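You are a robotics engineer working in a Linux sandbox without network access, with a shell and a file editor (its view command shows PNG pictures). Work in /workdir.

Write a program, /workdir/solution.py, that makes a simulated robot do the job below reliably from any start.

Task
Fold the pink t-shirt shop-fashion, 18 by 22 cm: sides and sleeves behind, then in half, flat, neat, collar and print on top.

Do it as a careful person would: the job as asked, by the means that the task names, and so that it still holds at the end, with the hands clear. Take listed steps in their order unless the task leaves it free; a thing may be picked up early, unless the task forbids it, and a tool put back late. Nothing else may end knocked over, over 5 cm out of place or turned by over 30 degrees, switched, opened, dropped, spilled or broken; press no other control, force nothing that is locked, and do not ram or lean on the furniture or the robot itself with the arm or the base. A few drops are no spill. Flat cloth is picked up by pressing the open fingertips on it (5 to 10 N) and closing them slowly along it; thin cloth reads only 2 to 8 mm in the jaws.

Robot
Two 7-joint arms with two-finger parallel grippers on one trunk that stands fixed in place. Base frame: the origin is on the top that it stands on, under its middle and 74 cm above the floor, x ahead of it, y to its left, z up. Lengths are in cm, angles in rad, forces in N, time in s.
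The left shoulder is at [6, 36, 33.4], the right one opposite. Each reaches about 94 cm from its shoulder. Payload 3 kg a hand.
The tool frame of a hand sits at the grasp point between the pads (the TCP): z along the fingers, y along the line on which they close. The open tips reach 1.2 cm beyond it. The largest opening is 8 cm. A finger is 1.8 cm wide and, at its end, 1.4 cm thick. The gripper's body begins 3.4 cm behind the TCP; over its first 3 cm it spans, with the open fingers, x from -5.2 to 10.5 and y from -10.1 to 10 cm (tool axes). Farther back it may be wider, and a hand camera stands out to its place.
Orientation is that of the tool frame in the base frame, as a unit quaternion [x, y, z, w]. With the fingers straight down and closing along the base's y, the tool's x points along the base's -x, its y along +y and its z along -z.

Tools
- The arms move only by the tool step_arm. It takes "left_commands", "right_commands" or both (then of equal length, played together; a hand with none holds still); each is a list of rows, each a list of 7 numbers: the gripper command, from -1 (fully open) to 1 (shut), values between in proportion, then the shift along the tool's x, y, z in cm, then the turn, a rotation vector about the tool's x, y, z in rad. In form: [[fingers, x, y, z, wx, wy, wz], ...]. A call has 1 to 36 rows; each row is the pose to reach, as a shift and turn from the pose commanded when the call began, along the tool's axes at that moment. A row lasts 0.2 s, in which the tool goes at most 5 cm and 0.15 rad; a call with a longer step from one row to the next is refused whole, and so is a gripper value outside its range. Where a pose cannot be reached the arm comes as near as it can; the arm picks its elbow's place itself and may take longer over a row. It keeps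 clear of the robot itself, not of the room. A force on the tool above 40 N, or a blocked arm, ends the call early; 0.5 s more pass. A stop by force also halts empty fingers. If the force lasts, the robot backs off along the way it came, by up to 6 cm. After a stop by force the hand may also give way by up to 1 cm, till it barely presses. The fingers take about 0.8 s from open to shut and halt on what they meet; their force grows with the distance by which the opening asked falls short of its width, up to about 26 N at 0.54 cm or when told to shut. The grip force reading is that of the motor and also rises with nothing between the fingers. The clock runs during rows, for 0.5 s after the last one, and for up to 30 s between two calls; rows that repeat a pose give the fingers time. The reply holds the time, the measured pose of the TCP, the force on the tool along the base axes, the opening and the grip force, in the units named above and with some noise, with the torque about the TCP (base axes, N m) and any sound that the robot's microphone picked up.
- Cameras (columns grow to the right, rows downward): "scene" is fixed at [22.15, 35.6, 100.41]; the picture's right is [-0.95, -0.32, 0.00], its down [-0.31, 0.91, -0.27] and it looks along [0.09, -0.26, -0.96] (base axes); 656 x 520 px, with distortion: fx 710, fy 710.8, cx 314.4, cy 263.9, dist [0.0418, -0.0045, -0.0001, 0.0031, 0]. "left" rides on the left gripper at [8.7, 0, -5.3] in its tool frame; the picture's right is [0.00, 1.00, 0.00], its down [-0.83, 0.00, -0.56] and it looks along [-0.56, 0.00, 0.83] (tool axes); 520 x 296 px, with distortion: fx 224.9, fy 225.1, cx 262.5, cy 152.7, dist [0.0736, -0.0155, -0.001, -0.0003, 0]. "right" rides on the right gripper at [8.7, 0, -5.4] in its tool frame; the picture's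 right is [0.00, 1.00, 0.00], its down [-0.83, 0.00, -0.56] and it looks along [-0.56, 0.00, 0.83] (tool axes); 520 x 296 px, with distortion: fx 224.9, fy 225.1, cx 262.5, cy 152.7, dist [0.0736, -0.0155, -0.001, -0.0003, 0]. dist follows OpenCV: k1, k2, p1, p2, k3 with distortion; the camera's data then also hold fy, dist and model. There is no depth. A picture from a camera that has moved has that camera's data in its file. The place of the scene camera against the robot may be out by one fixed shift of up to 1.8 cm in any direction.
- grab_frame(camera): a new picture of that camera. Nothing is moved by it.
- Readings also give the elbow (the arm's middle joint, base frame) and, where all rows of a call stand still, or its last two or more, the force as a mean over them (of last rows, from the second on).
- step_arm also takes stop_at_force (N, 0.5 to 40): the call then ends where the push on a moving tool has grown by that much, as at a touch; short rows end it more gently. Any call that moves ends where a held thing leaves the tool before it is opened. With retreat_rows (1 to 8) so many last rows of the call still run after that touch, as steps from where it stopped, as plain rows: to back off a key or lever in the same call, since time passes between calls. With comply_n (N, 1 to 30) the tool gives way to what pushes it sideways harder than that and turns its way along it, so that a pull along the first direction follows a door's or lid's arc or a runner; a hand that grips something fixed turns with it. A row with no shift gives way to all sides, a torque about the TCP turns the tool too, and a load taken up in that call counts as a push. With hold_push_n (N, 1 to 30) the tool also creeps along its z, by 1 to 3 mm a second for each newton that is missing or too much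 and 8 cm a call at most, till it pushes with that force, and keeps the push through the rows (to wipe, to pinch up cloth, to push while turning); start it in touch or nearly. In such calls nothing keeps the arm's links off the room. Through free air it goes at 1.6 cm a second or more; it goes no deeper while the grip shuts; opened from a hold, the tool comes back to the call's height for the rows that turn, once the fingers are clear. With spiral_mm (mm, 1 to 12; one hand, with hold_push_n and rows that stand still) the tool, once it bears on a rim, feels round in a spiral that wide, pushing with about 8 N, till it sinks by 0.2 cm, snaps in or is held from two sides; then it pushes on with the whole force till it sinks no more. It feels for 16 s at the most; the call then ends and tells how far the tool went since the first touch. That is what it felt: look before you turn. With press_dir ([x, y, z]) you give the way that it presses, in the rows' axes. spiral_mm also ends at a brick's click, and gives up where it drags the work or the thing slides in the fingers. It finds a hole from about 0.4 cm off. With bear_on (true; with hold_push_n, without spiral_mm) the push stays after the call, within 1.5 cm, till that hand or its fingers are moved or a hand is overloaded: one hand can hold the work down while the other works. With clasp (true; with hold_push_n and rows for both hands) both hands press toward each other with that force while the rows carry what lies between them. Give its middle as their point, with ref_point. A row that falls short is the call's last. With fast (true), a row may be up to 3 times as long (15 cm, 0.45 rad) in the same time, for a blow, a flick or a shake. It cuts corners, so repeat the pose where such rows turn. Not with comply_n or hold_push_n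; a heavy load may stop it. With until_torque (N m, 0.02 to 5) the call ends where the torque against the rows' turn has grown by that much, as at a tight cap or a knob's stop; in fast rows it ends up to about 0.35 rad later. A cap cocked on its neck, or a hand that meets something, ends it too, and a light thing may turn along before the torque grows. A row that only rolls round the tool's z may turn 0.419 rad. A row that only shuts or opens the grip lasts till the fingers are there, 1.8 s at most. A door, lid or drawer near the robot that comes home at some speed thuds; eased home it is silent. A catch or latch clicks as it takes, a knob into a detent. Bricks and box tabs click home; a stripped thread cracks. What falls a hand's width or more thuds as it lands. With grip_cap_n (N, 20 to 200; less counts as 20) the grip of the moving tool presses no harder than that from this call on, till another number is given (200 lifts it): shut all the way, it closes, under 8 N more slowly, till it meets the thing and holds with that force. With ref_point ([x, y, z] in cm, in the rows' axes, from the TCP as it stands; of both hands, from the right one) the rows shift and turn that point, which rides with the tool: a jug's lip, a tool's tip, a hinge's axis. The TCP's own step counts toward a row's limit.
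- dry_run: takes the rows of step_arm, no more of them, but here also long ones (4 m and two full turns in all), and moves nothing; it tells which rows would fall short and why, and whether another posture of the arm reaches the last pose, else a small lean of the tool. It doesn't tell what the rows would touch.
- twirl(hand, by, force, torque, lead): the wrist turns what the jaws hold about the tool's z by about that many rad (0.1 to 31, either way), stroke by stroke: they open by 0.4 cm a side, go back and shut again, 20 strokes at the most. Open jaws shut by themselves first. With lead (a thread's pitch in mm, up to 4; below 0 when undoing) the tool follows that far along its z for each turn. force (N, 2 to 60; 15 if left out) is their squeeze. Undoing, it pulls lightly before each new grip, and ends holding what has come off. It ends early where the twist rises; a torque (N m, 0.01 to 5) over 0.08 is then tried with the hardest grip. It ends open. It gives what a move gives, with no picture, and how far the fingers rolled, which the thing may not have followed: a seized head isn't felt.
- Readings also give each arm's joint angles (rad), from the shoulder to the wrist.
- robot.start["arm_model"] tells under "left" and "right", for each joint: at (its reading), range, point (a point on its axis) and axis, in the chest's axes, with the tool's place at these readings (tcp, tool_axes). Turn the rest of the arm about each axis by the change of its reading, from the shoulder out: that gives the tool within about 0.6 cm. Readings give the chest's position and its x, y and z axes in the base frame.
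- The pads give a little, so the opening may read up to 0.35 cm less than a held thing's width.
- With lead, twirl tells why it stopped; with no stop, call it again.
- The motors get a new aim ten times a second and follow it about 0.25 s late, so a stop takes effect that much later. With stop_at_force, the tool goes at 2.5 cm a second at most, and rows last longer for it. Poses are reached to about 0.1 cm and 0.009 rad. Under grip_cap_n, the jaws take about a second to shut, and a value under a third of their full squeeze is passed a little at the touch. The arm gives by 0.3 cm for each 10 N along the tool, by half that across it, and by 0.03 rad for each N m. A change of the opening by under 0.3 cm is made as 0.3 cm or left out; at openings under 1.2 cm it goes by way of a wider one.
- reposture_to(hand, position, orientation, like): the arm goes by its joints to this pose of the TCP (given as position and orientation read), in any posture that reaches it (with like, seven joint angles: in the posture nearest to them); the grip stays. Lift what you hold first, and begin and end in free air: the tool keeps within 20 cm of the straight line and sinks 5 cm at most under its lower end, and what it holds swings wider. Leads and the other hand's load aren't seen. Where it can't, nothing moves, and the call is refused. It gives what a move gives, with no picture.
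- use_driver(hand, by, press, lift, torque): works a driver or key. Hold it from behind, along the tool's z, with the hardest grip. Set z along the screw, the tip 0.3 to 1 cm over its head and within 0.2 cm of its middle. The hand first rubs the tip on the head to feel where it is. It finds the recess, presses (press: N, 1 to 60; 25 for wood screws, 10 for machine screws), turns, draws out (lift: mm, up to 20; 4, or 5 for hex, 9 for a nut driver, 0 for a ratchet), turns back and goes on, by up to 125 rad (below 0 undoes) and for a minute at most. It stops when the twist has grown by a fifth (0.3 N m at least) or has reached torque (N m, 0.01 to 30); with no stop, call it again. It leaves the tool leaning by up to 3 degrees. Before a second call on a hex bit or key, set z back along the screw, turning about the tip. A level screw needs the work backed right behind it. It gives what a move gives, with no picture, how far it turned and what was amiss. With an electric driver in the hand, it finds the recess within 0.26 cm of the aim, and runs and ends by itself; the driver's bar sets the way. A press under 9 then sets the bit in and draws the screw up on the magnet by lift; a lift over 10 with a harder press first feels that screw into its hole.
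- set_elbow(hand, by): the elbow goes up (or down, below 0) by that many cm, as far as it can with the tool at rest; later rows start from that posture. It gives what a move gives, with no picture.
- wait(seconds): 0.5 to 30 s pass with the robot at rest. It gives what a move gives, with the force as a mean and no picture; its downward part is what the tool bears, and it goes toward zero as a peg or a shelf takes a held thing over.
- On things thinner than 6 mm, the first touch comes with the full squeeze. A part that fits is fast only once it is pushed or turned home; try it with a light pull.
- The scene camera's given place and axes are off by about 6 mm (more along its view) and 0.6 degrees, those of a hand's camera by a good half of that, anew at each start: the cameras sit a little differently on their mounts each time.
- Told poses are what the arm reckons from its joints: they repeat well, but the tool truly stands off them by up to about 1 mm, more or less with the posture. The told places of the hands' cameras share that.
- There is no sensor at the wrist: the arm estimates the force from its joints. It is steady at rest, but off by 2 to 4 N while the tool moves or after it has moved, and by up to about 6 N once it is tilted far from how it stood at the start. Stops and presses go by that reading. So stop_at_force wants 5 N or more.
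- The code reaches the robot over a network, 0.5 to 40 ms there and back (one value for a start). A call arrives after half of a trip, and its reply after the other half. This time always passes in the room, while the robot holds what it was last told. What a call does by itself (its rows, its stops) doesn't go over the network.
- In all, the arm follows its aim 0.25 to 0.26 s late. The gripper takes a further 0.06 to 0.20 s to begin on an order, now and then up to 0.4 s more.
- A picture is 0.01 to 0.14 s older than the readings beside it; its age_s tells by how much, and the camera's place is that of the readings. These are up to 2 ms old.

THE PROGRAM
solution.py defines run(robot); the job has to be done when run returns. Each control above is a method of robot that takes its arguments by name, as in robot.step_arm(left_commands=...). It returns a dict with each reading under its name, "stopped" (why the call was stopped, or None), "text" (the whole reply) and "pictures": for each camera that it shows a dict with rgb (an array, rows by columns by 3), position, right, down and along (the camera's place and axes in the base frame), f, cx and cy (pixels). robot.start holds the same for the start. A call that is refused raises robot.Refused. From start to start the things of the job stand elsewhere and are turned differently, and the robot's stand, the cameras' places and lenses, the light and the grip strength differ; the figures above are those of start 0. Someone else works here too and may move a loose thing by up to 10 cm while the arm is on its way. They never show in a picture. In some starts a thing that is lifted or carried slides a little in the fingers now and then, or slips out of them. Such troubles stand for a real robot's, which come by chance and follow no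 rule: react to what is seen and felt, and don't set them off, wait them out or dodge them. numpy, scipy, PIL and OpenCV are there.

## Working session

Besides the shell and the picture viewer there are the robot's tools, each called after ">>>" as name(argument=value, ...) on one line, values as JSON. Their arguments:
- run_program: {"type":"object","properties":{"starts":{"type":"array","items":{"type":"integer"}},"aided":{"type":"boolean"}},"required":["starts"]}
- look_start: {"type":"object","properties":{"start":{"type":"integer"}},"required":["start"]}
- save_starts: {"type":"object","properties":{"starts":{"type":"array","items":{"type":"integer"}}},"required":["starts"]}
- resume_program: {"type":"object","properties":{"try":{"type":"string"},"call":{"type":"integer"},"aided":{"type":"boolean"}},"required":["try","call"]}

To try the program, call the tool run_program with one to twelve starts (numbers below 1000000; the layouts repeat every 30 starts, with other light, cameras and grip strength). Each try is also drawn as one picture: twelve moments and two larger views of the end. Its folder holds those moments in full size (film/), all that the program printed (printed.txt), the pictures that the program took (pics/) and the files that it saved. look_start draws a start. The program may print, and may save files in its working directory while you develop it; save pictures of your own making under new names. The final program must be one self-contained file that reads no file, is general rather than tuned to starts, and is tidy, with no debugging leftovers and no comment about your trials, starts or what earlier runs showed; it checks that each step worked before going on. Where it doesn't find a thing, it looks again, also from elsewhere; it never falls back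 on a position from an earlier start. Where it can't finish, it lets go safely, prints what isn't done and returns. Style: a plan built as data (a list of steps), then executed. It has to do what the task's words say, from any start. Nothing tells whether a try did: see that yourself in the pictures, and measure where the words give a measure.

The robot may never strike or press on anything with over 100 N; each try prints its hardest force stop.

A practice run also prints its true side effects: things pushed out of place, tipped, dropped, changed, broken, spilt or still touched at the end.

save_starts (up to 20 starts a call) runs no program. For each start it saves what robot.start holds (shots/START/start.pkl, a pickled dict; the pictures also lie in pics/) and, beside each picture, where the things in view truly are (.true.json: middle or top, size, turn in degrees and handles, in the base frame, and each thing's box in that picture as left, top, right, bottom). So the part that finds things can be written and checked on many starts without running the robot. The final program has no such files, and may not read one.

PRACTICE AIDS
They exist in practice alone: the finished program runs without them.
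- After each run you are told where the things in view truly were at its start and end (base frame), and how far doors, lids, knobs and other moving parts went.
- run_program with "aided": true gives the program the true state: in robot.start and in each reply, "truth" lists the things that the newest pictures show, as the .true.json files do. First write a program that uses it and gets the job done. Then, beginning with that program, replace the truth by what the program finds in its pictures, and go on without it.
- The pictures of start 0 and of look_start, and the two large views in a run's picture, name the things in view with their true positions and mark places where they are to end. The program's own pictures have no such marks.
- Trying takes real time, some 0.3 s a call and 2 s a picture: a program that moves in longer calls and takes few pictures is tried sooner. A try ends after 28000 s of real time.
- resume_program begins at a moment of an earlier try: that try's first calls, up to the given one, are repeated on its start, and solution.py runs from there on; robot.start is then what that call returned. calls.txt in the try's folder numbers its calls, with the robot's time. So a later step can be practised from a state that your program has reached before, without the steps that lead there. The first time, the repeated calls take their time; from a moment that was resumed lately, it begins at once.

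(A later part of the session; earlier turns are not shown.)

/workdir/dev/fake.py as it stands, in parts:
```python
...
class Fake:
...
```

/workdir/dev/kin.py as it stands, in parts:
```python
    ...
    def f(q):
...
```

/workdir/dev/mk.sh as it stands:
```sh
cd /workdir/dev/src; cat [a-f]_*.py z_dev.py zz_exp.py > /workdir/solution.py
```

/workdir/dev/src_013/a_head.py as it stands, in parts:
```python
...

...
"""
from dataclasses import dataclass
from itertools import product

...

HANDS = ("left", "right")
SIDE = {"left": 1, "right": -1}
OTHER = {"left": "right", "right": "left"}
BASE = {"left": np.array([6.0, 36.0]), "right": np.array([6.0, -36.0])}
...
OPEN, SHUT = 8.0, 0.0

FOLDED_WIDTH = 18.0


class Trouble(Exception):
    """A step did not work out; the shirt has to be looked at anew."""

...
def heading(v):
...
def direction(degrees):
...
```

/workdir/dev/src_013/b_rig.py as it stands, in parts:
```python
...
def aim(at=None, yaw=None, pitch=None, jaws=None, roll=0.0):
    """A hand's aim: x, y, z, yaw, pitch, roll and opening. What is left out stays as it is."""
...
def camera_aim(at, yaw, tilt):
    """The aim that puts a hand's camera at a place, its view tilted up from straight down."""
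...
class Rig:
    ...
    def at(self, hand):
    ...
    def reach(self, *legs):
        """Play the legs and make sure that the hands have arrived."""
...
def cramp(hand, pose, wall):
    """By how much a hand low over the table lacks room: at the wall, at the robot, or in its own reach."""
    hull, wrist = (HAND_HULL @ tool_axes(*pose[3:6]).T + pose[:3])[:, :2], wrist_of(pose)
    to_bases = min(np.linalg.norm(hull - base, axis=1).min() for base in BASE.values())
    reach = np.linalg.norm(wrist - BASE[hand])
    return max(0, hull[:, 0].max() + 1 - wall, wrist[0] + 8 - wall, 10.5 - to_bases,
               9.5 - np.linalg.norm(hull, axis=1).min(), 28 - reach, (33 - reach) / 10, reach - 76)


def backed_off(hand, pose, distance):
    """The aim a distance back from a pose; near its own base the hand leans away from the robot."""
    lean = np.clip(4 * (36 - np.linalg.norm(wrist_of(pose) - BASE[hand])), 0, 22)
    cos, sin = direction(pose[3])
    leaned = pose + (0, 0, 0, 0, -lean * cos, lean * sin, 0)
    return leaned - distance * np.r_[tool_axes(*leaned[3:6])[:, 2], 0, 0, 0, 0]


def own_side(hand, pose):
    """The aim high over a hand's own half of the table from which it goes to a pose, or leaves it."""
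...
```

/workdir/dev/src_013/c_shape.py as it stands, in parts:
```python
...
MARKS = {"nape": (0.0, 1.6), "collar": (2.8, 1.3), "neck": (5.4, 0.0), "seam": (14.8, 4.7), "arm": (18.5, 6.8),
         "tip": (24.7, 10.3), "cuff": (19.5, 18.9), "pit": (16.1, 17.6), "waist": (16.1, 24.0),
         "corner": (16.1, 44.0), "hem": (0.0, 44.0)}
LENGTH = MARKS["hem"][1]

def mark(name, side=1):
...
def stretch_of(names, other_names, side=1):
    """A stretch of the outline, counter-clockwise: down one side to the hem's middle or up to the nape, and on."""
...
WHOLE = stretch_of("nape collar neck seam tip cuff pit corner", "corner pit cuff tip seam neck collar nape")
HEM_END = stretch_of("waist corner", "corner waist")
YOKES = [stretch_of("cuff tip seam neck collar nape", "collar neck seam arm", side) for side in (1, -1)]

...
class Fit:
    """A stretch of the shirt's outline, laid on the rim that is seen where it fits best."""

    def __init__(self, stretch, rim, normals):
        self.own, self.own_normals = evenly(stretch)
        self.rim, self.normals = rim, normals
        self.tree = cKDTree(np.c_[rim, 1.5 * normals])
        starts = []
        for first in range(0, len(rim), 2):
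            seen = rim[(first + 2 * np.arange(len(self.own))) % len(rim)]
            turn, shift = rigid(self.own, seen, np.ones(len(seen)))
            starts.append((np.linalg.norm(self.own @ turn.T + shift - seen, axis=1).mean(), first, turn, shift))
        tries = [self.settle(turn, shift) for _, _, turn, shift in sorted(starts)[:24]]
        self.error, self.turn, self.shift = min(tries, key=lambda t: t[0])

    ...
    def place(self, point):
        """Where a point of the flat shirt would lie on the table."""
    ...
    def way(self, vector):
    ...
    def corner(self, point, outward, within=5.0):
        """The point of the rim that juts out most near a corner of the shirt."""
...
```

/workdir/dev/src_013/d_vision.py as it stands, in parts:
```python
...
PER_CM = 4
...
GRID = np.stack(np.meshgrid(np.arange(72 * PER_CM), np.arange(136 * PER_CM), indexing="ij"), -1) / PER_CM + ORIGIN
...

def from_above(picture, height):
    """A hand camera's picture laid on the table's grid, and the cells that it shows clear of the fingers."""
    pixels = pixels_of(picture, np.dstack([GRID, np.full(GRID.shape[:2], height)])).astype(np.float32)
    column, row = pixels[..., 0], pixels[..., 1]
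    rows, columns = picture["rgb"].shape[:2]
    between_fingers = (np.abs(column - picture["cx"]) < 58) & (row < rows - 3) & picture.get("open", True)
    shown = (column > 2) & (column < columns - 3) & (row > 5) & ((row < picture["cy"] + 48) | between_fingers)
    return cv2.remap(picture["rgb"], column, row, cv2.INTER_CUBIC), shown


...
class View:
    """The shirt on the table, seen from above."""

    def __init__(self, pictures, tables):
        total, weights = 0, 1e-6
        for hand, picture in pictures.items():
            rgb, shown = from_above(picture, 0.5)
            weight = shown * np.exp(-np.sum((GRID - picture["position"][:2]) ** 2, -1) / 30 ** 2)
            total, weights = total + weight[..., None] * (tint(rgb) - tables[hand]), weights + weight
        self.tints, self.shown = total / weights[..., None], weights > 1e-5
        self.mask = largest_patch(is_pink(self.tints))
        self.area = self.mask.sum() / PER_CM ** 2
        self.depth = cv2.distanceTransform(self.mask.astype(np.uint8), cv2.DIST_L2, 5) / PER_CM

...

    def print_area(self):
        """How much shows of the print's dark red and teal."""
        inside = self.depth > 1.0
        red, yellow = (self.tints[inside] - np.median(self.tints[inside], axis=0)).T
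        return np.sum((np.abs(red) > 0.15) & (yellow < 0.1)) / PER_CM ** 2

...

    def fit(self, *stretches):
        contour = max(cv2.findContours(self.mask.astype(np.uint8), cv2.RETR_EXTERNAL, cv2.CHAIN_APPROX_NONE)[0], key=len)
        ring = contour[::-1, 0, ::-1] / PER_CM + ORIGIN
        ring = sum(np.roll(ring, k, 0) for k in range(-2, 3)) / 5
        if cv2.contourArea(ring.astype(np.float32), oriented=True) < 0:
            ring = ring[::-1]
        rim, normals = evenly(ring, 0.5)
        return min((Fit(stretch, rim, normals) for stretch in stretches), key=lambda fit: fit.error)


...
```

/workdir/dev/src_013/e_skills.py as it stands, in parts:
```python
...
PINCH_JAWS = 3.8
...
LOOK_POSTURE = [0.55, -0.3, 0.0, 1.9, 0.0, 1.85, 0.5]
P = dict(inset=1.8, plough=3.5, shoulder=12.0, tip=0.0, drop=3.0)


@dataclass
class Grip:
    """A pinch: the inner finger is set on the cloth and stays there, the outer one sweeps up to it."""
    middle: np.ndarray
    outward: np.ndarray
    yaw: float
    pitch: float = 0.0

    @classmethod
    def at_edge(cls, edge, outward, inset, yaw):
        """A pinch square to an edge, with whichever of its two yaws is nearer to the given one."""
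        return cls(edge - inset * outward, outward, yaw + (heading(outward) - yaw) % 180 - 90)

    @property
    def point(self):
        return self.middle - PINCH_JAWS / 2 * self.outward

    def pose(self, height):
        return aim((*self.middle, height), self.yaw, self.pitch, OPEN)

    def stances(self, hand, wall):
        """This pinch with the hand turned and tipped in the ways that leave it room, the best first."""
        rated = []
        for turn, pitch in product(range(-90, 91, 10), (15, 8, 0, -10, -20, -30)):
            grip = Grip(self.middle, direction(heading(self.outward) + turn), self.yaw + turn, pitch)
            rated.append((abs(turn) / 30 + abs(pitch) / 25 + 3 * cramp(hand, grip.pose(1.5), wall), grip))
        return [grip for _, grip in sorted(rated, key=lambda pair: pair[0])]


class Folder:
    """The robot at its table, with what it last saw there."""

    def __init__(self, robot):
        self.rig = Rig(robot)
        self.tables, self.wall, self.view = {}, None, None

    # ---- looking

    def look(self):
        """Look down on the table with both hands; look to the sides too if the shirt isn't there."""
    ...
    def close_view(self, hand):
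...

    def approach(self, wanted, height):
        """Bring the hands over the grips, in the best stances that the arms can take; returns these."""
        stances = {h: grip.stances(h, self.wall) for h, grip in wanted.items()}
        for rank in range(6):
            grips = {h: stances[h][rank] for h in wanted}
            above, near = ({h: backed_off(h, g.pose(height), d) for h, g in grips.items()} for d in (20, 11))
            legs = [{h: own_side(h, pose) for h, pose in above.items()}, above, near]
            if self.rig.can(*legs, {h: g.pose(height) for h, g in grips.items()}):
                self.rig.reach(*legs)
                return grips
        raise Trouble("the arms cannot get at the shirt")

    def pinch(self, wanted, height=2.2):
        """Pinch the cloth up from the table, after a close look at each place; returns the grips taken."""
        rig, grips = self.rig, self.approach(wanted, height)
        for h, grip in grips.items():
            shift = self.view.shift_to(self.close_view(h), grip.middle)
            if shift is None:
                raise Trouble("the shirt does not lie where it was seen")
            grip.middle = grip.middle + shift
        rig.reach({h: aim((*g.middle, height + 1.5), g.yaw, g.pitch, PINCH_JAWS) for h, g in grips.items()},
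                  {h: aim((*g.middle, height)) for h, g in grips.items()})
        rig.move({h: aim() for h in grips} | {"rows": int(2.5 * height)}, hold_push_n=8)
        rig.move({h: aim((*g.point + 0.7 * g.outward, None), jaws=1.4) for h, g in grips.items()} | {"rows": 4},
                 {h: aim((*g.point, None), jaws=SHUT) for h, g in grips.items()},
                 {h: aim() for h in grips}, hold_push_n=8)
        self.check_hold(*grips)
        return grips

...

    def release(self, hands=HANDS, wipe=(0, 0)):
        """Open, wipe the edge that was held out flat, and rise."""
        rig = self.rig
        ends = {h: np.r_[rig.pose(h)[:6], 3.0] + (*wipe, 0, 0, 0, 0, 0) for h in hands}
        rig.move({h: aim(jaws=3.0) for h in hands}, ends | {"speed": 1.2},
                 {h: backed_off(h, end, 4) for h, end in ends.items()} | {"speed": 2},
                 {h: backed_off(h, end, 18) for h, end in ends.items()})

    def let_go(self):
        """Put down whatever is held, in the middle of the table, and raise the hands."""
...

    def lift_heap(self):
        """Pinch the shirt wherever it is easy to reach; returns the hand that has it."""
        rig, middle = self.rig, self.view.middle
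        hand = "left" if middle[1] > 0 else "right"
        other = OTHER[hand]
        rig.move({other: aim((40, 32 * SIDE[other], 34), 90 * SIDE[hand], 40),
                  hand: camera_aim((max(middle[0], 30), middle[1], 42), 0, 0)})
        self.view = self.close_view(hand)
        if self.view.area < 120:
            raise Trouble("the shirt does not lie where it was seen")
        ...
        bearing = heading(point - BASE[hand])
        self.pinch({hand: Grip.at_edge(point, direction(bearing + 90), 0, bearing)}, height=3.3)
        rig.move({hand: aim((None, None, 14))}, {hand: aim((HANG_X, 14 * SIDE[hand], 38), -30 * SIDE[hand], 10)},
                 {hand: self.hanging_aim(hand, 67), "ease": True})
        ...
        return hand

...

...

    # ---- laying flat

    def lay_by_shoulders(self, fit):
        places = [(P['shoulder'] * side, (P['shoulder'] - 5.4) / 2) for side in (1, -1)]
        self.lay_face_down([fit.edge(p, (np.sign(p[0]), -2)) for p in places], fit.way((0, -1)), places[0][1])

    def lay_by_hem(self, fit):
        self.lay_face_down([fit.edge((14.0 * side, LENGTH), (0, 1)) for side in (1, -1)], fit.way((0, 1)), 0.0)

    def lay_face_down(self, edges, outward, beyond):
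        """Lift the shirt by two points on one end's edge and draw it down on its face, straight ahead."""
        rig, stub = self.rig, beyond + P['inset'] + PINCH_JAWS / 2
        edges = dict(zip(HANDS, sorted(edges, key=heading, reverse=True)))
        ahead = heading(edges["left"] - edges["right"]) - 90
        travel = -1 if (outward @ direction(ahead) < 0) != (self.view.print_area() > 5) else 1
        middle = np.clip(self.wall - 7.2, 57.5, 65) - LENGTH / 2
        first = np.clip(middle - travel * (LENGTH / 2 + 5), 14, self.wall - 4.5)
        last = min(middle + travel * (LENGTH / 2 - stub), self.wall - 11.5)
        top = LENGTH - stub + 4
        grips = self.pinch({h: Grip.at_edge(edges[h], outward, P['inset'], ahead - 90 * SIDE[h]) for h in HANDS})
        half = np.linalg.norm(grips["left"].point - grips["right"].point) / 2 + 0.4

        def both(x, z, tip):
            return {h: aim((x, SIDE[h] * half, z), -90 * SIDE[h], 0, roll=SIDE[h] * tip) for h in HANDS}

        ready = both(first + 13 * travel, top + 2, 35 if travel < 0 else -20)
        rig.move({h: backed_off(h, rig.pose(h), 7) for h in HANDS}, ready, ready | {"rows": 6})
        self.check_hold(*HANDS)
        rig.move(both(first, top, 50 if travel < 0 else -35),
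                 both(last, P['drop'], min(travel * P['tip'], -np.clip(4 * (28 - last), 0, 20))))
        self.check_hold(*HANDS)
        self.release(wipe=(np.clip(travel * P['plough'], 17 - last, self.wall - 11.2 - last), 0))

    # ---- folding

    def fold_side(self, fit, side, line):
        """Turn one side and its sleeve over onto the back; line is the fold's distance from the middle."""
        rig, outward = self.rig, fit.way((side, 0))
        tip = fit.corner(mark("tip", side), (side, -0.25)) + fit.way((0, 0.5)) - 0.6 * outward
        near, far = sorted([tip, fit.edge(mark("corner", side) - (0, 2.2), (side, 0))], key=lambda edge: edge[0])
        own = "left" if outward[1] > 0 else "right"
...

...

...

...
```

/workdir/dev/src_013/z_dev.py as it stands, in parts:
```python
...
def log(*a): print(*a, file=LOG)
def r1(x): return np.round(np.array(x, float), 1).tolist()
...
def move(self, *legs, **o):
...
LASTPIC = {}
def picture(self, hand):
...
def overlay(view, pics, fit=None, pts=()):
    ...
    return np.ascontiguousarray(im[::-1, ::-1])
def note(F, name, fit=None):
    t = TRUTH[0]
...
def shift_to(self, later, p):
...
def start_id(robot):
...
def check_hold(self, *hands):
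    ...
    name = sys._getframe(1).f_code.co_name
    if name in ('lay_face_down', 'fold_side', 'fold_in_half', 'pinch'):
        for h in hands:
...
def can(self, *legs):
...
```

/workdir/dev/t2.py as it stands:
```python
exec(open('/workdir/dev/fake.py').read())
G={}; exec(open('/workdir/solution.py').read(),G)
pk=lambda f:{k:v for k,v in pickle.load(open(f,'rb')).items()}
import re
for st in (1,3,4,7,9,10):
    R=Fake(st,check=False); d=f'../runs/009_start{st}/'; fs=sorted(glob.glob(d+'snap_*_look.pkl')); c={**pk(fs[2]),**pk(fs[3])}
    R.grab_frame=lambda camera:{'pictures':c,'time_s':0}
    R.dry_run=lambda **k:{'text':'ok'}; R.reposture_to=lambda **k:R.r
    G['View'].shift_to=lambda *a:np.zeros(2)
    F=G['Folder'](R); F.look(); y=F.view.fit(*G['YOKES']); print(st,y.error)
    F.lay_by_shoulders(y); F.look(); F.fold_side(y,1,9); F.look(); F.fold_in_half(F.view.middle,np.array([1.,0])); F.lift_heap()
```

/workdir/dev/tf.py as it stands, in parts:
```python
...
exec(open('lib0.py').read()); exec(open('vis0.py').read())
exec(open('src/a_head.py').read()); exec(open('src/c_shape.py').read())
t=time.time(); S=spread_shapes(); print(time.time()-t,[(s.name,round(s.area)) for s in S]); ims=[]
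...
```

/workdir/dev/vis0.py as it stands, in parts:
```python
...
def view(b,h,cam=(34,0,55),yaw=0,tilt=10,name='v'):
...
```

View /workdir/dev/v.png

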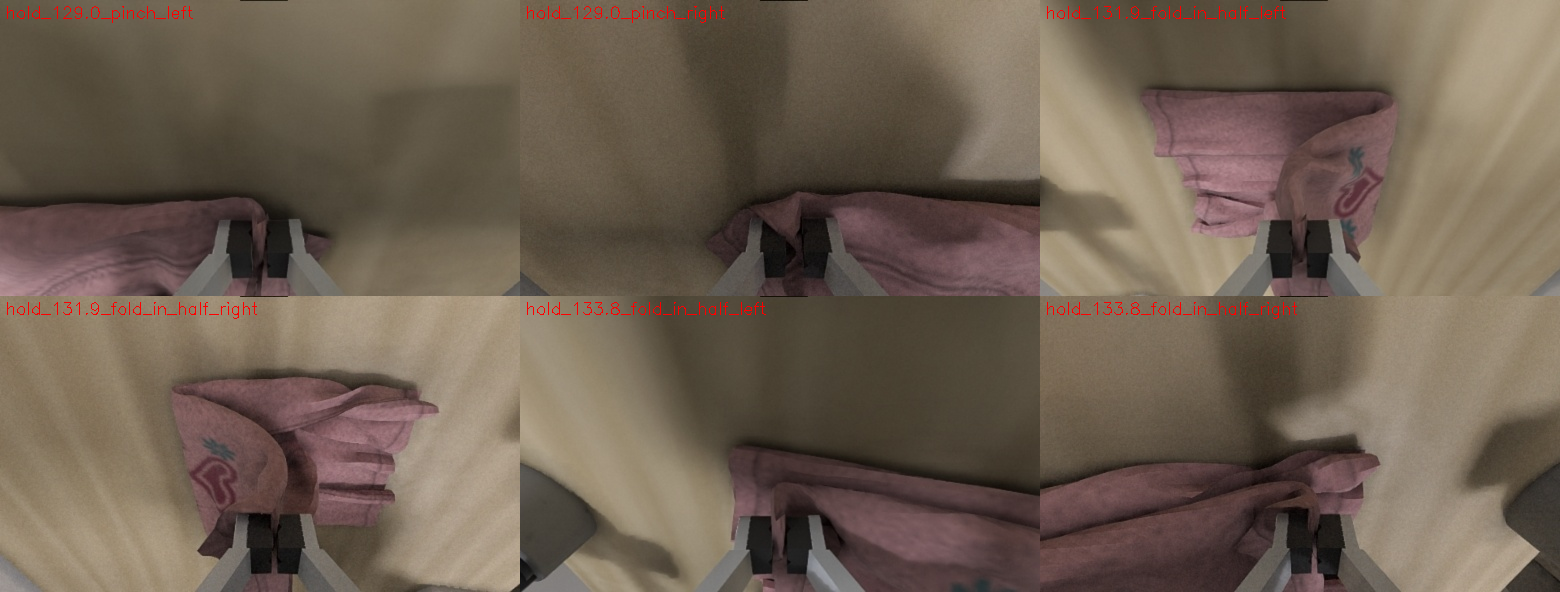

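```bash
cd /workdir/dev && python - <<'EOF'
import re
def sub(f, a, b):
    s = open('src/'+f).read(); assert s.count(a) == 1, (f, a, s.count(a)); open('src/'+f, 'w').write(s.replace(a, b))
def cut(f, a, b, new):
    s = open('src/'+f).read(); i = s.index(a); j = s.index(b, i) if b else len(s); open('src/'+f, 'w').write(s[:i] + new + s[j:])

sub('a_head.py', "from dataclasses import dataclass\n", "from dataclasses import dataclass, replace\n")
sub('a_head.py', "FOLDED_WIDTH = 18.0\n", "FOLDED_WIDTH, FOLDED_LENGTH = 18.0, 22.0\n")
sub('b_rig.py', "9.5 - np.linalg.norm(hull, axis=1).min(), 28 - reach, (33 - reach) / 10, reach - 76)",
    "9.5 - np.linalg.norm(hull, axis=1).min(), 5 - hull[:, 0].min(), 28 - reach, (41 - reach) / 15, reach - 76)")
sub('b_rig.py', "    return leaned - distance", "    return leaned - distance")
sub('c_shape.py', '''"tip": (24.7, 10.3), "cuff": (19.5, 18.9), "pit": (16.1, 17.6), "waist": (16.1, 24.0),
         "corner": (16.1, 44.0), "hem": (0.0, 44.0)}
LENGTH = MARKS["hem"][1]''', '''"tip": (24.7, 10.3), "cuff": (19.5, 18.9), "pit": (16.1, 17.6), "corner": (16.1, 44.0),
         "fold_top": (FOLDED_WIDTH / 2, 1.8), "fold_foot": (FOLDED_WIDTH / 2, 44.0)}
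LENGTH = MARKS["corner"][1]''')
sub('c_shape.py', '''HEM_END = stretch_of("waist corner", "corner waist")
''', '''ONE_SIDE_IN = stretch_of("nape collar neck fold_top fold_foot", "corner pit cuff tip seam neck collar nape")
STRIP = stretch_of("nape collar neck fold_top fold_foot", "fold_foot fold_top neck collar nape")
''')
sub('c_shape.py', '''    def __init__(self, stretch, rim, normals):''', '''    def __init__(self, stretch, rim, normals, collar_far):''')
sub('c_shape.py', '''            starts.append((np.linalg.norm(self.own @ turn.T + shift - seen, axis=1).mean(), first, turn, shift))
''', '''            misfit = np.linalg.norm(self.own @ turn.T + shift - seen, axis=1).mean()
            starts.append((misfit + 100 * (collar_far and turn[0, 1] > -0.5), first, turn, shift))
''')
sub('d_vision.py', "def fit(self, *stretches):", "def fit(self, *stretches, collar_far=True):")
sub('d_vision.py', "Fit(stretch, rim, normals) for", "Fit(stretch, rim, normals, collar_far) for")
sub('d_vision.py', "    def __init__(self, pictures, tables):", "    def __init__(self, pictures, tables, height=0.5):")
sub('d_vision.py', "from_above(picture, 0.5)", "from_above(picture, height)")
sub('d_vision.py', '''    def print_area(self):''', '''    def box(self):
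        """Width and length of the smallest rectangle round the cloth."""
        return np.sort(cv2.minAreaRect(GRID[self.mask].astype(np.float32))[1]) + 1 / PER_CM

    def print_area(self):''')

sub('e_skills.py', "P = dict(inset=1.8, plough=3.5, shoulder=12.0, tip=0.0, drop=3.0)", "P = dict(bite=3.0, scoop=0, lean=20, jaws=3.0, wipe=6.0, line=9.0, lift=20)")
cut('e_skills.py', "@dataclass\nclass Grip", "class Folder", '''@dataclass
class Grip:
    """A pinch: the inner finger is set on the cloth and stays there, the outer one sweeps up to it."""
    middle: np.ndarray
    outward: np.ndarray
    yaw: float
    pitch: float = 0.0
    scoop: float = 0.0

    @classmethod
    def at_edge(cls, edge, outward, bite, yaw, scoop=0.0):
        """A pinch square to an edge, with whichever of its two yaws is nearer to the given one."""
        return cls(edge + (PINCH_JAWS / 2 - bite) * outward, outward, yaw + (heading(outward) - yaw) % 180 - 90, 0, scoop)

    @property
    def point(self):
        return self.middle - PINCH_JAWS / 2 * self.outward

    def roll(self, degrees):
        """The roll that lowers the outer finger by an angle."""
        return -degrees * np.sign(self.outward @ direction(self.yaw + 90))

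    def pose(self, height, jaws=OPEN):
        return aim((*self.middle, height), self.yaw, self.pitch, jaws, self.roll(self.scoop))

    def stances(self, hand, wall):
        """This pinch with the hand turned and tipped in the ways that leave it room, the best first."""
        rated = []
        for turn, pitch in product(range(-90, 91, 10), (15, 8, 0, -10, -20, -30)):
            grip = replace(self, outward=direction(heading(self.outward) + turn), yaw=self.yaw + turn, pitch=pitch)
            rated.append((abs(turn) / 30 + abs(pitch) / 25 + 3 * cramp(hand, grip.pose(1.5), wall), grip))
        return [grip for _, grip in sorted(rated, key=lambda pair: pair[0])[:6]]


''')
cut('e_skills.py', "    def approach(", "        rig.move({h: aim() for h in grips}", '''    def approach(self, wanted, height, square):
        """Bring the hands over the grips, in the best stances that the arms can take; returns these."""
        for stances in zip(*([grip] if square else grip.stances(h, self.wall) for h, grip in wanted.items())):
            grips = dict(zip(wanted, stances))
            above, near = ({h: backed_off(h, g.pose(height), d) for h, g in grips.items()} for d in (20, 11))
            legs = [{h: own_side(h, pose) for h, pose in above.items()}, above, near]
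            if self.rig.can(*legs, {h: g.pose(height) for h, g in grips.items()}):
                self.rig.reach(*legs)
                return grips
        raise Trouble("the arms cannot get at the shirt")

    def pinch(self, wanted, height=2.2, square=False):
        """Pinch the cloth up from the table, after a close look at each place; returns the grips taken."""
        rig, grips = self.rig, self.approach(wanted, height, square)
        for h, grip in grips.items():
            shift = self.view.shift_to(self.close_view(h), grip.middle)
            if shift is None:
                raise Trouble("the shirt does not lie where it was seen")
            grip.middle = grip.middle + shift
        rig.reach({h: g.pose(height + 1.5, PINCH_JAWS) for h, g in grips.items()},
                  {h: g.pose(height, PINCH_JAWS) for h, g in grips.items()})
''')
sub('e_skills.py', '''    def release(self, hands=HANDS, wipe=(0, 0)):''', '''    def release(self, hands=HANDS, wipe=(0, 0), jaws=3.0):''')
sub('e_skills.py', '''np.r_[rig.pose(h)[:6], 3.0] +''', '''np.r_[rig.pose(h)[:6], jaws] +''')
sub('e_skills.py', '''rig.move({h: aim(jaws=3.0) for h in hands}, ends | {"speed": 1.2},''', '''rig.move({h: aim(jaws=jaws) for h in hands}, ends | {"speed": 1.2, "rows": 2},''')
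cut('e_skills.py', "    def lift_heap(", "        rig.move({hand: aim((None, None, 14))}", '''    def first_hold(self):
        """The hand and the place to lift the shirt by; a shoulder, where that turns it onto its face."""
        yoke = self.yoke()
        if yoke and not self.turns_face_down(yoke):
            places = sorted((yoke.place((13 * side, 9)) for side in (1, -1)), key=heading)
            return max(zip(HANDS, places), key=lambda hold: SIDE[hold[0]] * hold[1][1])
        hand = "left" if self.view.middle[1] > 0 else "right"
        return hand, np.array([44, 10 * SIDE[hand]])

    def lift_heap(self):
        """Pinch the shirt and hold it up; returns the hand that has it."""
        rig, middle, (hand, place) = self.rig, self.view.middle, self.first_hold()
        other = OTHER[hand]
        rig.move({other: aim((40, 32 * SIDE[other], 34), 90 * SIDE[hand], 40),
                  hand: camera_aim((np.clip(middle[0], 30, 48), middle[1], 42), 0, 0)})
        self.view = self.close_view(hand)
        if self.view.area < 120:
            raise Trouble("the shirt does not lie where it was seen")
        inner = GRID[self.view.depth > min(5.0, 0.7 * self.view.depth.max())]
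        point = inner[np.argmin(np.linalg.norm(inner - place, axis=1))]
        bearing = heading(point - BASE[hand])
        self.pinch({hand: Grip(point, direction(bearing + 90), bearing)}, height=3.3)
''')
cut('e_skills.py', "    # ---- laying flat", None, '''    # ---- laying flat

    def yoke(self):
        """The line of the shoulders, if it lies open."""
        if self.view.area > 600:
            fit = self.view.fit(*YOKES, collar_far=False)
            return fit if fit.error < 1.15 else None

    def turns_face_down(self, yoke):
        """Whether the print will face away from the robot once each hand has lifted the shoulder on its side."""
        left_is_left = heading(yoke.place(mark("seam", 1))) > heading(yoke.place(mark("seam", -1)))
        return left_is_left == (self.view.print_area() < 5)

    def lay_flat(self):
        """Lift the shirt by its shoulders and draw it down on its face, the collar away from the robot."""
        rig, yoke, bite = self.rig, self.yoke(), 3.7
        edges = sorted((yoke.edge((15 * side, 4.8), (side, -2)) for side in (1, -1)), key=heading, reverse=True)
        ahead = heading(edges[0] - edges[1]) - 90
        grips = self.pinch({h: Grip.at_edge(edge, yoke.way((0, -1)), bite, ahead - 90 * SIDE[h])
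                            for h, edge in zip(HANDS, edges)})
        half = np.linalg.norm(grips["left"].point - grips["right"].point) / 2 + 0.4
        hanging = LENGTH - 4.8 - bite
        last = min(np.clip(self.wall - 15.7, 51, 56.5), self.wall - 11.5)
        first = max(last - hanging - 5, 14)

        def both(x, z, tip):
            return {h: aim((x, SIDE[h] * half, z), -90 * SIDE[h], 0, roll=SIDE[h] * tip) for h in HANDS}

        ready = both(first + 13, hanging + 6, -20)
        rig.move({h: backed_off(h, rig.pose(h), 7) for h in HANDS}, ready, ready | {"rows": 6})
        self.check_hold(*HANDS)
        rig.move(both(first, hanging + 4, -35), both(last, 3, 0))
        self.check_hold(*HANDS)
        self.release(wipe=(min(3.5, self.wall - 11.2 - last), 0))

    # ---- folding

    def fold_side(self, outline, side):
        """Turn one side and its sleeve over onto the back."""
        rig, fit = self.rig, self.view.fit(outline)
        outward, far, near = fit.way((side, 0)), *HANDS[::side]
        edges = {far: fit.corner(mark("tip", side), (side, -0.25)) + fit.way((0, 0.5)) - 0.6 * outward,
                 near: fit.edge(mark("corner", side) - (0, 2.2), (side, 0))}
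        grips = self.pinch({h: Grip.at_edge(edge, outward, P['bite'], 0, P['scoop']) for h, edge in edges.items()})
        radius = {h: (g.point - fit.place((0, 0))) @ outward - P['line'] - 0.4 for h, g in grips.items()}
        legs = []
        for share in np.linspace(0, 1, 11)[1:]:
            cos, sin = direction(180 * share)
            legs.append({h: aim((*g.point - radius[h] * (1 - cos) * outward,
                                 1.8 + share * (0.8 + radius[h] / 12) + 0.8 * radius[h] * sin)) for h, g in grips.items()})
        rig.move(*legs)
        self.check_hold(*HANDS)
        self.release(wipe=-0.7 * P['wipe'] * outward, jaws=P['jaws'])

    def fold_in_half(self):
        """Take the strip by its shoulders and turn the collar's half over onto the hem's."""
        rig, fit = self.rig, self.view.fit(STRIP)
        middle, down, left = fit.place((0, LENGTH / 2)), fit.way((0, 1)), fit.way((1, 0))
        lanes = {h: middle + 7 * SIDE[h] * left for h in HANDS}
        tops = {h: lane - self.view.reach(lane, -down, 0.8) * down for h, lane in lanes.items()}
        bite = max(P['bite'], max(top[0] for top in tops.values()) + 12.5 - self.wall)
        grips = self.pinch({h: Grip.at_edge(tops[h], -down, bite, heading(-down) - 90 * SIDE[h], P['scoop'])
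                            for h in HANDS}, square=True)
        start = np.mean([g.point for g in grips.values()], axis=0)

        def both(centre, z, lean=0):
            return {h: aim((*g.point - start + centre, z), None, 0, roll=g.roll(-lean))
                    for h, g in grips.items()} | {"speed": 3}

        over = start + 13 * down
        rig.move(both(start, P['lift']), both(start + 6 * down, 18), both(over, 15))
        self.check_hold(*HANDS)
        close = View({h: rig.picture(h) for h in HANDS}, self.tables, 1.2)
        hem = over + close.reach(over, down, 6) * down
        hem = hem + (close.reach(hem - 4 * down, left, 2) - close.reach(hem - 4 * down, -left, 2)) / 2 * left
        end = hem - (bite - 0.7) * down
        rig.move(both(end - 3 * down, 9, P['lean'] / 2), both(end, 4.5, P['lean']))
        self.check_hold(*HANDS)
        self.release(wipe=P['wipe'] * down, jaws=P['jaws'])

    # ---- judging what is seen

    def is_spread(self):
        yoke = self.yoke()
        return bool(yoke) and self.turns_face_down(yoke)

    def lies_like(self, outline, tolerance):
        """Whether the shirt lies on its face in that outline, the collar away from the robot."""
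        fit = self.view.fit(outline)
        return fit.error < tolerance and fit.way((0, -1))[0] > 0.94 and self.view.print_area() < 5

    def is_folded(self):
        width, length = self.view.box()
        return (abs(width - FOLDED_WIDTH) < 2.5 and abs(length - FOLDED_LENGTH) < 2.5
                and self.view.area > 0.85 * width * length and self.view.print_area() > 15)
''')
open('src/f_plan.py', 'w').write('''

# ---------------------------------------------------------------- the plan

@dataclass
class Step:
    name: str
    act: callable
    worked: callable


PLAN = [
    Step("spread the shirt out", Folder.spread, Folder.is_spread),
    Step("lay it flat on its face", Folder.lay_flat, lambda f: f.lies_like(WHOLE, 1.5)),
    Step("fold the left side behind", lambda f: f.fold_side(WHOLE, 1), lambda f: f.lies_like(ONE_SIDE_IN, 1.5)),
    Step("fold the right side behind", lambda f: f.fold_side(ONE_SIDE_IN, -1), lambda f: f.lies_like(STRIP, 1.5)),
    Step("fold it in half", Folder.fold_in_half, Folder.is_folded),
]
''')
cut('z_dev.py', "def note(", "_lc =", '''def note(F, name):
    t = TRUTH[0]; V = F.view
    fits = [V.fit(*YOKES, collar_far=False), V.fit(WHOLE), V.fit(ONE_SIDE_IN), V.fit(STRIP)]; fit = min(fits[1:], key=lambda f: f.error)
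    if fit.error > 2: fit = fits[0] if fits[0].error < 2 else None
    tb = t and r1(np.sort(cv2.minAreaRect(np.array(t['corners'], np.float32)[:, :2].copy())[1]))
    log('LOOK', name, 'area', round(V.area), 'box', r1(V.box()), 'print', round(V.print_area(), 1), 'wall', F.wall, 'fits', [round(float(f.error), 2) for f in fits],
        t and ('TRUE', tb, t['own_corners'], t['neck'], t['lies_open'], t['top_z']))
    im = overlay(F.view, LASTPIC.values(), fit, t['own_corners'] + [t['neck']] if t else ())
    cv2.putText(im, f"{name} {fit.error if fit else 0:.2f} A{F.view.area:.0f} z{t and t['top_z']}", (130, 14), 0, .45, (255, 255, 255), 1)
    cv2.imwrite(f'top_{N[1]:02d}_{name}.png', im[:, :, ::-1]); N[1] += 1
''')
sub('z_dev.py', "if name in ('lay_face_down', 'fold_side', 'fold_in_half', 'pinch'):", "if name in ('fold_side', 'fold_in_half', 'pinch'):")
open('src/zz_exp.py', 'w').write('''

NAMES = ['spread', 'lay', 'side1', 'side2', 'half']
def portrait(F):
    m = F.view.middle; rig = F.rig
    rig.move({'right': aim((40, -34, 40), 0, 0), 'left': camera_aim((m[0], m[1] + 17, 26), -90, 38)})
    cv2.imwrite(f'end_{N[1]:02d}.png', rig.picture('left')['rgb'][:, :, ::-1])
    rig.move({'left': aim((38, 22, 40), 0, 0)})
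def probe(F):
    rig = F.rig
    rig.move({'right': aim((F.wall - 12, -30, 25), 0, 60, 2)}, {'right': aim((F.wall - 4, -30, 14), 0, 75)})
    try: rig.move({'right': aim((F.wall + 9, -30, 14)), 'speed': .4}, stop_at_force=6)
    except Trouble as e: pass
    log('PROBE', F.wall, rig.at('right')); rig.move({'right': aim((F.wall - 14, -30, 25))})
def experiment(robot):
    F = Folder(robot); n = start_id(robot)
    P.update(zip(('bite', 'scoop'), ((2.3, 5), (3.0, 0), (3.0, 5))[n % 3]))
    P.update(zip(('lean', 'jaws', 'wipe'), ((20, 3, 6), (20, 5, 0), (0, 1.5, 6), (35, 3, 3))[n // 3 % 4])); log('PARAMS', n, P)
    F.look(); note(F, 'start'); i = 0; hist = []
    while F.rig.reading['time_s'] < 175:
        try: PLAN[i].act(F); name = NAMES[i]
        except Trouble as e:
            log('TROUBLE', e); name = NAMES[i] + '_trouble'
            try: F.let_go()
            except Trouble as e: log('TROUBLE2', e)
        F.look(); note(F, name); hist.append(name)
        if name == 'half': portrait(F); break
        i = next((k + 1 for k in range(i, -1, -1) if PLAN[k].worked(F)), 0)
        if i == 0 and F.rig.reading['time_s'] > 110: break
    if n < 3: probe(F)
    print(*hist, F.rig.reading['time_s'])
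''')
open('t2.py','w').write('''exec(open('/workdir/dev/fake.py').read())
G={}; exec(open('/workdir/solution.py').read(),G)
pk=lambda f:{k:v for k,v in pickle.load(open(f,'rb')).items()}
G['View'].shift_to=lambda *a:np.zeros(2)
for st,ks in ((5,(1,3,4,5,6)),(11,(1,2,3,4,5))):
    R=Fake(st,check=True); fs=sorted(glob.glob(f'../runs/013_start{st}/snap_*_look.pkl'))
    R.dry_run=lambda **k:{'text':'ok'}; R.reposture_to=lambda **k:R.r
    F=G['Folder'](R); G['P'].update(scoop=5)
    for i,k in enumerate(ks):
        c={**pk(fs[2*k]),**pk(fs[2*k+1])}; R.grab_frame=lambda camera:{'pictures':c}
        F.look(); G['note'](F,'x'); print(st,i,[bool(s.worked(F)) for s in G['PLAN']])
        if i<4: G['PLAN'][i+1].act(F)
    F.lift_heap()
''')
EOF
sh mk.sh; : > log.txt; python t2.py; grep ^LOOK log.txt | cut -c1-120; rm -f snap_* hold_* top_*
```

```text
5 0 [True, False, False, False, False]
5 1 [True, True, False, False, False]
5 2 [False, False, True, False, False]
5 3 [False, False, False, True, False]
5 4 [False, False, False, False, True]
11 0 [True, False, False, False, False]
11 1 [True, True, False, False, False]
11 2 [False, False, True, False, False]
11 3 [False, False, False, True, False]
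11 4 [False, False, False, False, True]
LOOK x area 1079 box [33.0, 51.8] print 0.0 wall 67.0 fits [0.35, 5.17, 3.24, 3.49] None
LOOK x area 1451 box [43.6, 46.5] print 0.0 wall 67.0 fits [0.57, 0.73, 2.66, 5.16] None
LOOK x area 1075 box [30.8, 44.0] print 0.0 wall 67.0 fits [1.93, 4.34, 0.87, 2.71] None
LOOK x area 749 box [18.0, 44.0] print 0.0 wall 67.0 fits [1.92, 8.07, 4.49, 0.59] None
LOOK x area 379 box [19.0, 21.7] print 24.1 wall 67.0 fits [4.63, 10.97, 8.66, 7.3] None
LOOK x area 1014 box [31.9, 48.5] print 0.0 wall 71.75 fits [0.4, 5.46, 3.49, 3.58] None
LOOK x area 1384 box [42.5, 47.8] print 0.0 wall 71.75 fits [0.53, 1.0, 2.5, 4.83] None
LOOK x area 1057 box [32.4, 43.6] print 0.0 wall 71.75 fits [1.84, 4.14, 0.88, 2.74] None
LOOK x area 724 box [18.3, 43.2] print 0.0 wall 71.75 fits [1.56, 8.1, 4.56, 0.81] None
LOOK x area 371 box [19.5, 20.8] print 21.9 wall 71.75 fits [4.72, 11.0, 8.81, 7.5] None
```

>>> run_program(starts=[0,1,2,3,4,5,6,7,8,9,10,11], aided=true)

```text
start 0: the program ran to its end; ended at 156 s after 87 calls; force stops 0; side effects: none; picture: runs/014_start0/film.png
truly, at the start (base frame, cm): pink t-shirt middle [28.0, 33.8, 2.2], its own corners (two of the hem, then the upper outer ends) [[31.8, 29.7, 0.3], [27.3, 34.0, 0.2], [32.9, 38.8, 0.1], [18.4, 26.1, 0.2]], the middle of its top edge [23.3, 37.1, 0.2], 22% lying open; gear clock leaflet middle [50.3, 76.5, 9.3], turned -90.0 degrees
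truly, at the end (base frame, cm): pink t-shirt middle [27.8, -2.6, 1.0], its own corners (two of the hem, then the upper outer ends) [[35.2, 17.0, 0.9], [29.4, 16.9, 0.2], [30.6, -11.4, 0.1], [41.4, -10.1, 0.5]], the middle of its top edge [22.5, -23.4, 0.4], 51% lying open
spread spread 155.8

start 1: the program ran to its end; ended at 136 s after 79 calls; force stops 0; side effects: none; picture: runs/014_start1/film.png
truly, at the start (base frame, cm): pink t-shirt middle [29.2, 36.5, 2.2], its own corners (two of the hem, then the upper outer ends) [[33.5, 32.9, 0.3], [28.5, 36.6, 0.2], [33.5, 42.1, 0.1], [20.7, 27.7, 0.2]], the middle of its top edge [24.1, 39.2, 0.2], 22% lying open
truly, at the end (base frame, cm): pink t-shirt middle [37.8, -0.7, 0.5], its own corners (two of the hem, then the upper outer ends) [[15.7, -18.0, 0.7], [15.3, 13.3, 1.3], [46.8, 18.9, 0.1], [49.3, -23.9, 0.5]], the middle of its top edge [52.2, 0.8, 0.2], 88% lying open
spread spread lay 136.3

start 2: the program ran to its end; ended at 123 s after 76 calls; force stops 0; side effects: none; picture: runs/014_start2/film.png
truly, at the start (base frame, cm): pink t-shirt middle [32.2, 25.9, 2.2], its own corners (two of the hem, then the upper outer ends) [[33.6, 20.5, 0.3], [31.7, 26.4, 0.2], [38.9, 27.9, 0.1], [20.1, 23.7, 0.2]], the middle of its top edge [29.7, 31.1, 0.2], 22% lying open
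truly, at the end (base frame, cm): pink t-shirt middle [36.2, 1.1, 0.6], its own corners (two of the hem, then the upper outer ends) [[57.2, -13.1, 0.2], [54.7, 19.4, 0.6], [29.5, 23.8, 1.2], [28.9, -24.6, 0.9]], the middle of its top edge [36.2, 0.0, 0.6], 71% lying open
spread spread_trouble spread_trouble spread_trouble 123.4

start 3: the program ran to its end; ended at 175 s after 117 calls; force stops 1, the hardest at 40 N; side effects: none; picture: runs/014_start3/film.png
truly, at the start (base frame, cm): pink t-shirt middle [35.5, 28.7, 2.2], its own corners (two of the hem, then the upper outer ends) [[38.5, 24.0, 0.3], [34.9, 29.0, 0.2], [41.2, 32.8, 0.1], [24.7, 22.8, 0.2]], the middle of its top edge [31.4, 32.8, 0.2], 22% lying open; gear clock leaflet middle [60.4, 71.5, 9.3], turned -90.0 degrees
truly, at the end (base frame, cm): pink t-shirt middle [40.2, 1.6, 1.4], its own corners (two of the hem, then the upper outer ends) [[29.2, -3.0, 1.0], [28.5, 6.4, 2.1], [43.1, 5.3, 1.1], [39.8, -4.0, 1.2]], the middle of its top edge [30.0, 2.4, 0.7], 26% lying open
spread lay_trouble lay side1 side2 half 175.3

start 4: the program ran to its end; ended at 179 s after 117 calls; force stops 0; side effects: none; picture: runs/014_start4/film.png
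truly, at the start (base frame, cm): pink t-shirt middle [33.5, 23.7, 2.2], its own corners (two of the hem, then the upper outer ends) [[37.1, 19.4, 0.3], [32.9, 24.0, 0.2], [38.7, 28.5, 0.1], [23.5, 16.6, 0.2]], the middle of its top edge [29.0, 27.3, 0.2], 22% lying open; gear clock leaflet middle [60.3, 71.5, 9.3], turned -90.0 degrees
truly, at the end (base frame, cm): pink t-shirt middle [39.2, 1.1, 1.4], its own corners (two of the hem, then the upper outer ends) [[28.7, -2.1, 2.0], [27.7, 6.0, 1.2], [39.0, -0.5, 2.0], [39.1, -3.8, 2.5]], the middle of its top edge [29.4, 1.7, 1.6], 26% lying open
spread lay side1 side2 half 179.4

start 5: the program ran to its end; ended at 159 s after 93 calls; force stops 0; side effects: none; picture: runs/014_start5/film.png
truly, at the start (base frame, cm): pink t-shirt middle [25.8, 23.6, 2.2], its own corners (two of the hem, then the upper outer ends) [[28.3, 18.6, 0.3], [25.2, 24.0, 0.2], [31.9, 27.1, 0.1], [14.5, 18.8, 0.2]], the middle of its top edge [22.2, 28.1, 0.2], 22% lying open; gear clock leaflet middle [55.4, 71.5, 9.3], turned -90.0 degrees
truly, at the end (base frame, cm): pink t-shirt middle [41.4, 0.7, 0.8], its own corners (two of the hem, then the upper outer ends) [[21.4, -16.5, 0.9], [18.9, 15.5, 0.4], [51.3, 20.7, 0.1], [54.1, -20.5, 1.1]], the middle of its top edge [54.5, -0.3, 0.2], 80% lying open
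spread lay lay lay lay 158.9

start 6: the program ran to its end; ended at 178 s after 101 calls; force stops 0; side effects: none; picture: runs/014_start6/film.png
truly, at the start (base frame, cm): pink t-shirt middle [36.6, 26.9, 2.2], its own corners (two of the hem, then the upper outer ends) [[37.1, 21.4, 0.3], [36.2, 27.5, 0.2], [43.6, 27.9, 0.1], [24.3, 26.7, 0.2]], the middle of its top edge [34.9, 32.4, 0.2], 22% lying open; gear clock leaflet middle [60.3, 71.5, 9.3], turned -90.0 degrees
truly, at the end (base frame, cm): pink t-shirt middle [34.9, -0.7, 0.5], its own corners (two of the hem, then the upper outer ends) [[23.7, 26.0, 0.7], [41.8, 2.9, 0.2], [25.4, -27.1, 0.5], [54.2, 13.0, 1.2]], the middle of its top edge [47.2, -12.3, 0.2], 68% lying open
spread spread 177.6

start 7: the program ran to its end; ended at 152 s after 105 calls; force stops 0; side effects: none; picture: runs/014_start7/film.png
truly, at the start (base frame, cm): pink t-shirt middle [33.1, 37.7, 2.2], its own corners (two of the hem, then the upper outer ends) [[36.2, 33.0, 0.3], [32.4, 38.0, 0.2], [38.6, 41.9, 0.1], [22.4, 31.4, 0.1]], the middle of its top edge [28.9, 41.6, 0.2], 22% lying open; gear clock leaflet middle [60.3, 76.5, 9.3], turned -90.0 degrees
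truly, at the end (base frame, cm): pink t-shirt middle [38.3, -1.0, 1.4], its own corners (two of the hem, then the upper outer ends) [[30.3, -4.4, 1.3], [28.1, 0.7, 1.1], [37.2, -3.9, 0.9], [41.8, -5.4, 2.0]], the middle of its top edge [26.5, -1.2, 0.9], 28% lying open
spread lay side1 side2 half 152.0

start 8: the program ran to its end; ended at 174 s after 107 calls; force stops 0; side effects: none; picture: runs/014_start8/film.png
truly, at the start (base frame, cm): pink t-shirt middle [29.0, 20.4, 2.2], its own corners (two of the hem, then the upper outer ends) [[30.4, 15.0, 0.3], [28.6, 20.9, 0.2], [35.8, 22.4, 0.1], [16.9, 18.3, 0.2]], the middle of its top edge [26.5, 25.6, 0.2], 22% lying open; gear clock leaflet middle [55.4, 71.5, 9.3], turned -90.0 degrees
truly, at the end (base frame, cm): pink t-shirt middle [37.6, -3.8, 0.8], its own corners (two of the hem, then the upper outer ends) [[15.0, -12.4, 1.1], [17.5, -0.8, 1.5], [46.6, 0.2, 3.3], [47.9, -23.6, 0.9]], the middle of its top edge [57.3, 0.4, 0.2], 60% lying open
spread spread lay side1 174.4

start 9: the program ran to its end; ended at 157 s after 105 calls; force stops 0; side effects: none; picture: runs/014_start9/film.png
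truly, at the start (base frame, cm): pink t-shirt middle [37.9, 26.1, 2.2], its own corners (two of the hem, then the upper outer ends) [[39.8, 20.8, 0.3], [37.4, 26.5, 0.2], [44.4, 28.8, 0.1], [26.1, 22.8, 0.1]], the middle of its top edge [34.9, 31.0, 0.2], 22% lying open; gear clock leaflet middle [60.4, 76.5, 9.3], turned -90.0 degrees
truly, at the end (base frame, cm): pink t-shirt middle [39.0, 1.4, 1.5], its own corners (two of the hem, then the upper outer ends) [[29.2, -3.8, 1.1], [27.8, 3.5, 1.4], [39.2, -2.1, 1.2], [41.5, -4.2, 1.5]], the middle of its top edge [28.7, 1.4, 1.2], 25% lying open
spread lay side1 side2 half 156.6

start 10: the program ran to its end; ended at 171 s after 119 calls; force stops 0; side effects: none; picture: runs/014_start10/film.png
truly, at the start (base frame, cm): pink t-shirt middle [28.5, 25.3, 2.2], its own corners (two of the hem, then the upper outer ends) [[32.3, 21.3, 0.3], [27.8, 25.5, 0.2], [33.3, 30.4, 0.1], [19.0, 17.4, 0.1]], the middle of its top edge [23.7, 28.5, 0.2], 22% lying open; gear clock leaflet middle [55.3, 71.5, 9.3], turned -90.0 degrees
truly, at the end (base frame, cm): pink t-shirt middle [32.5, 1.8, 1.6], its own corners (two of the hem, then the upper outer ends) [[22.0, -2.7, 1.9], [21.3, 5.7, 2.0], [34.9, -0.4, 1.9], [34.8, -1.9, 0.7]], the middle of its top edge [22.0, 2.6, 2.2], 26% lying open
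spread lay side1 side2 half_trouble half 170.6

start 11: the program ran to its end; ended at 157 s after 106 calls; force stops 0; side effects: none; picture: runs/014_start11/film.png
truly, at the start (base frame, cm): pink t-shirt middle [35.2, 29.7, 2.2], its own corners (two of the hem, then the upper outer ends) [[38.1, 25.0, 0.3], [34.6, 30.1, 0.2], [40.9, 33.8, 0.1], [24.3, 23.9, 0.2]], the middle of its top edge [31.1, 33.8, 0.2], 22% lying open; gear clock leaflet middle [60.3, 71.5, 9.3], turned -90.0 degrees
truly, at the end (base frame, cm): pink t-shirt middle [39.1, 1.5, 1.4], its own corners (two of the hem, then the upper outer ends) [[29.2, -1.5, 1.0], [28.4, 5.0, 1.0], [37.6, -0.5, 2.0], [42.6, -7.6, 1.4]], the middle of its top edge [27.8, 1.4, 0.9], 25% lying open
spread lay side1 side2 half 157.2
```

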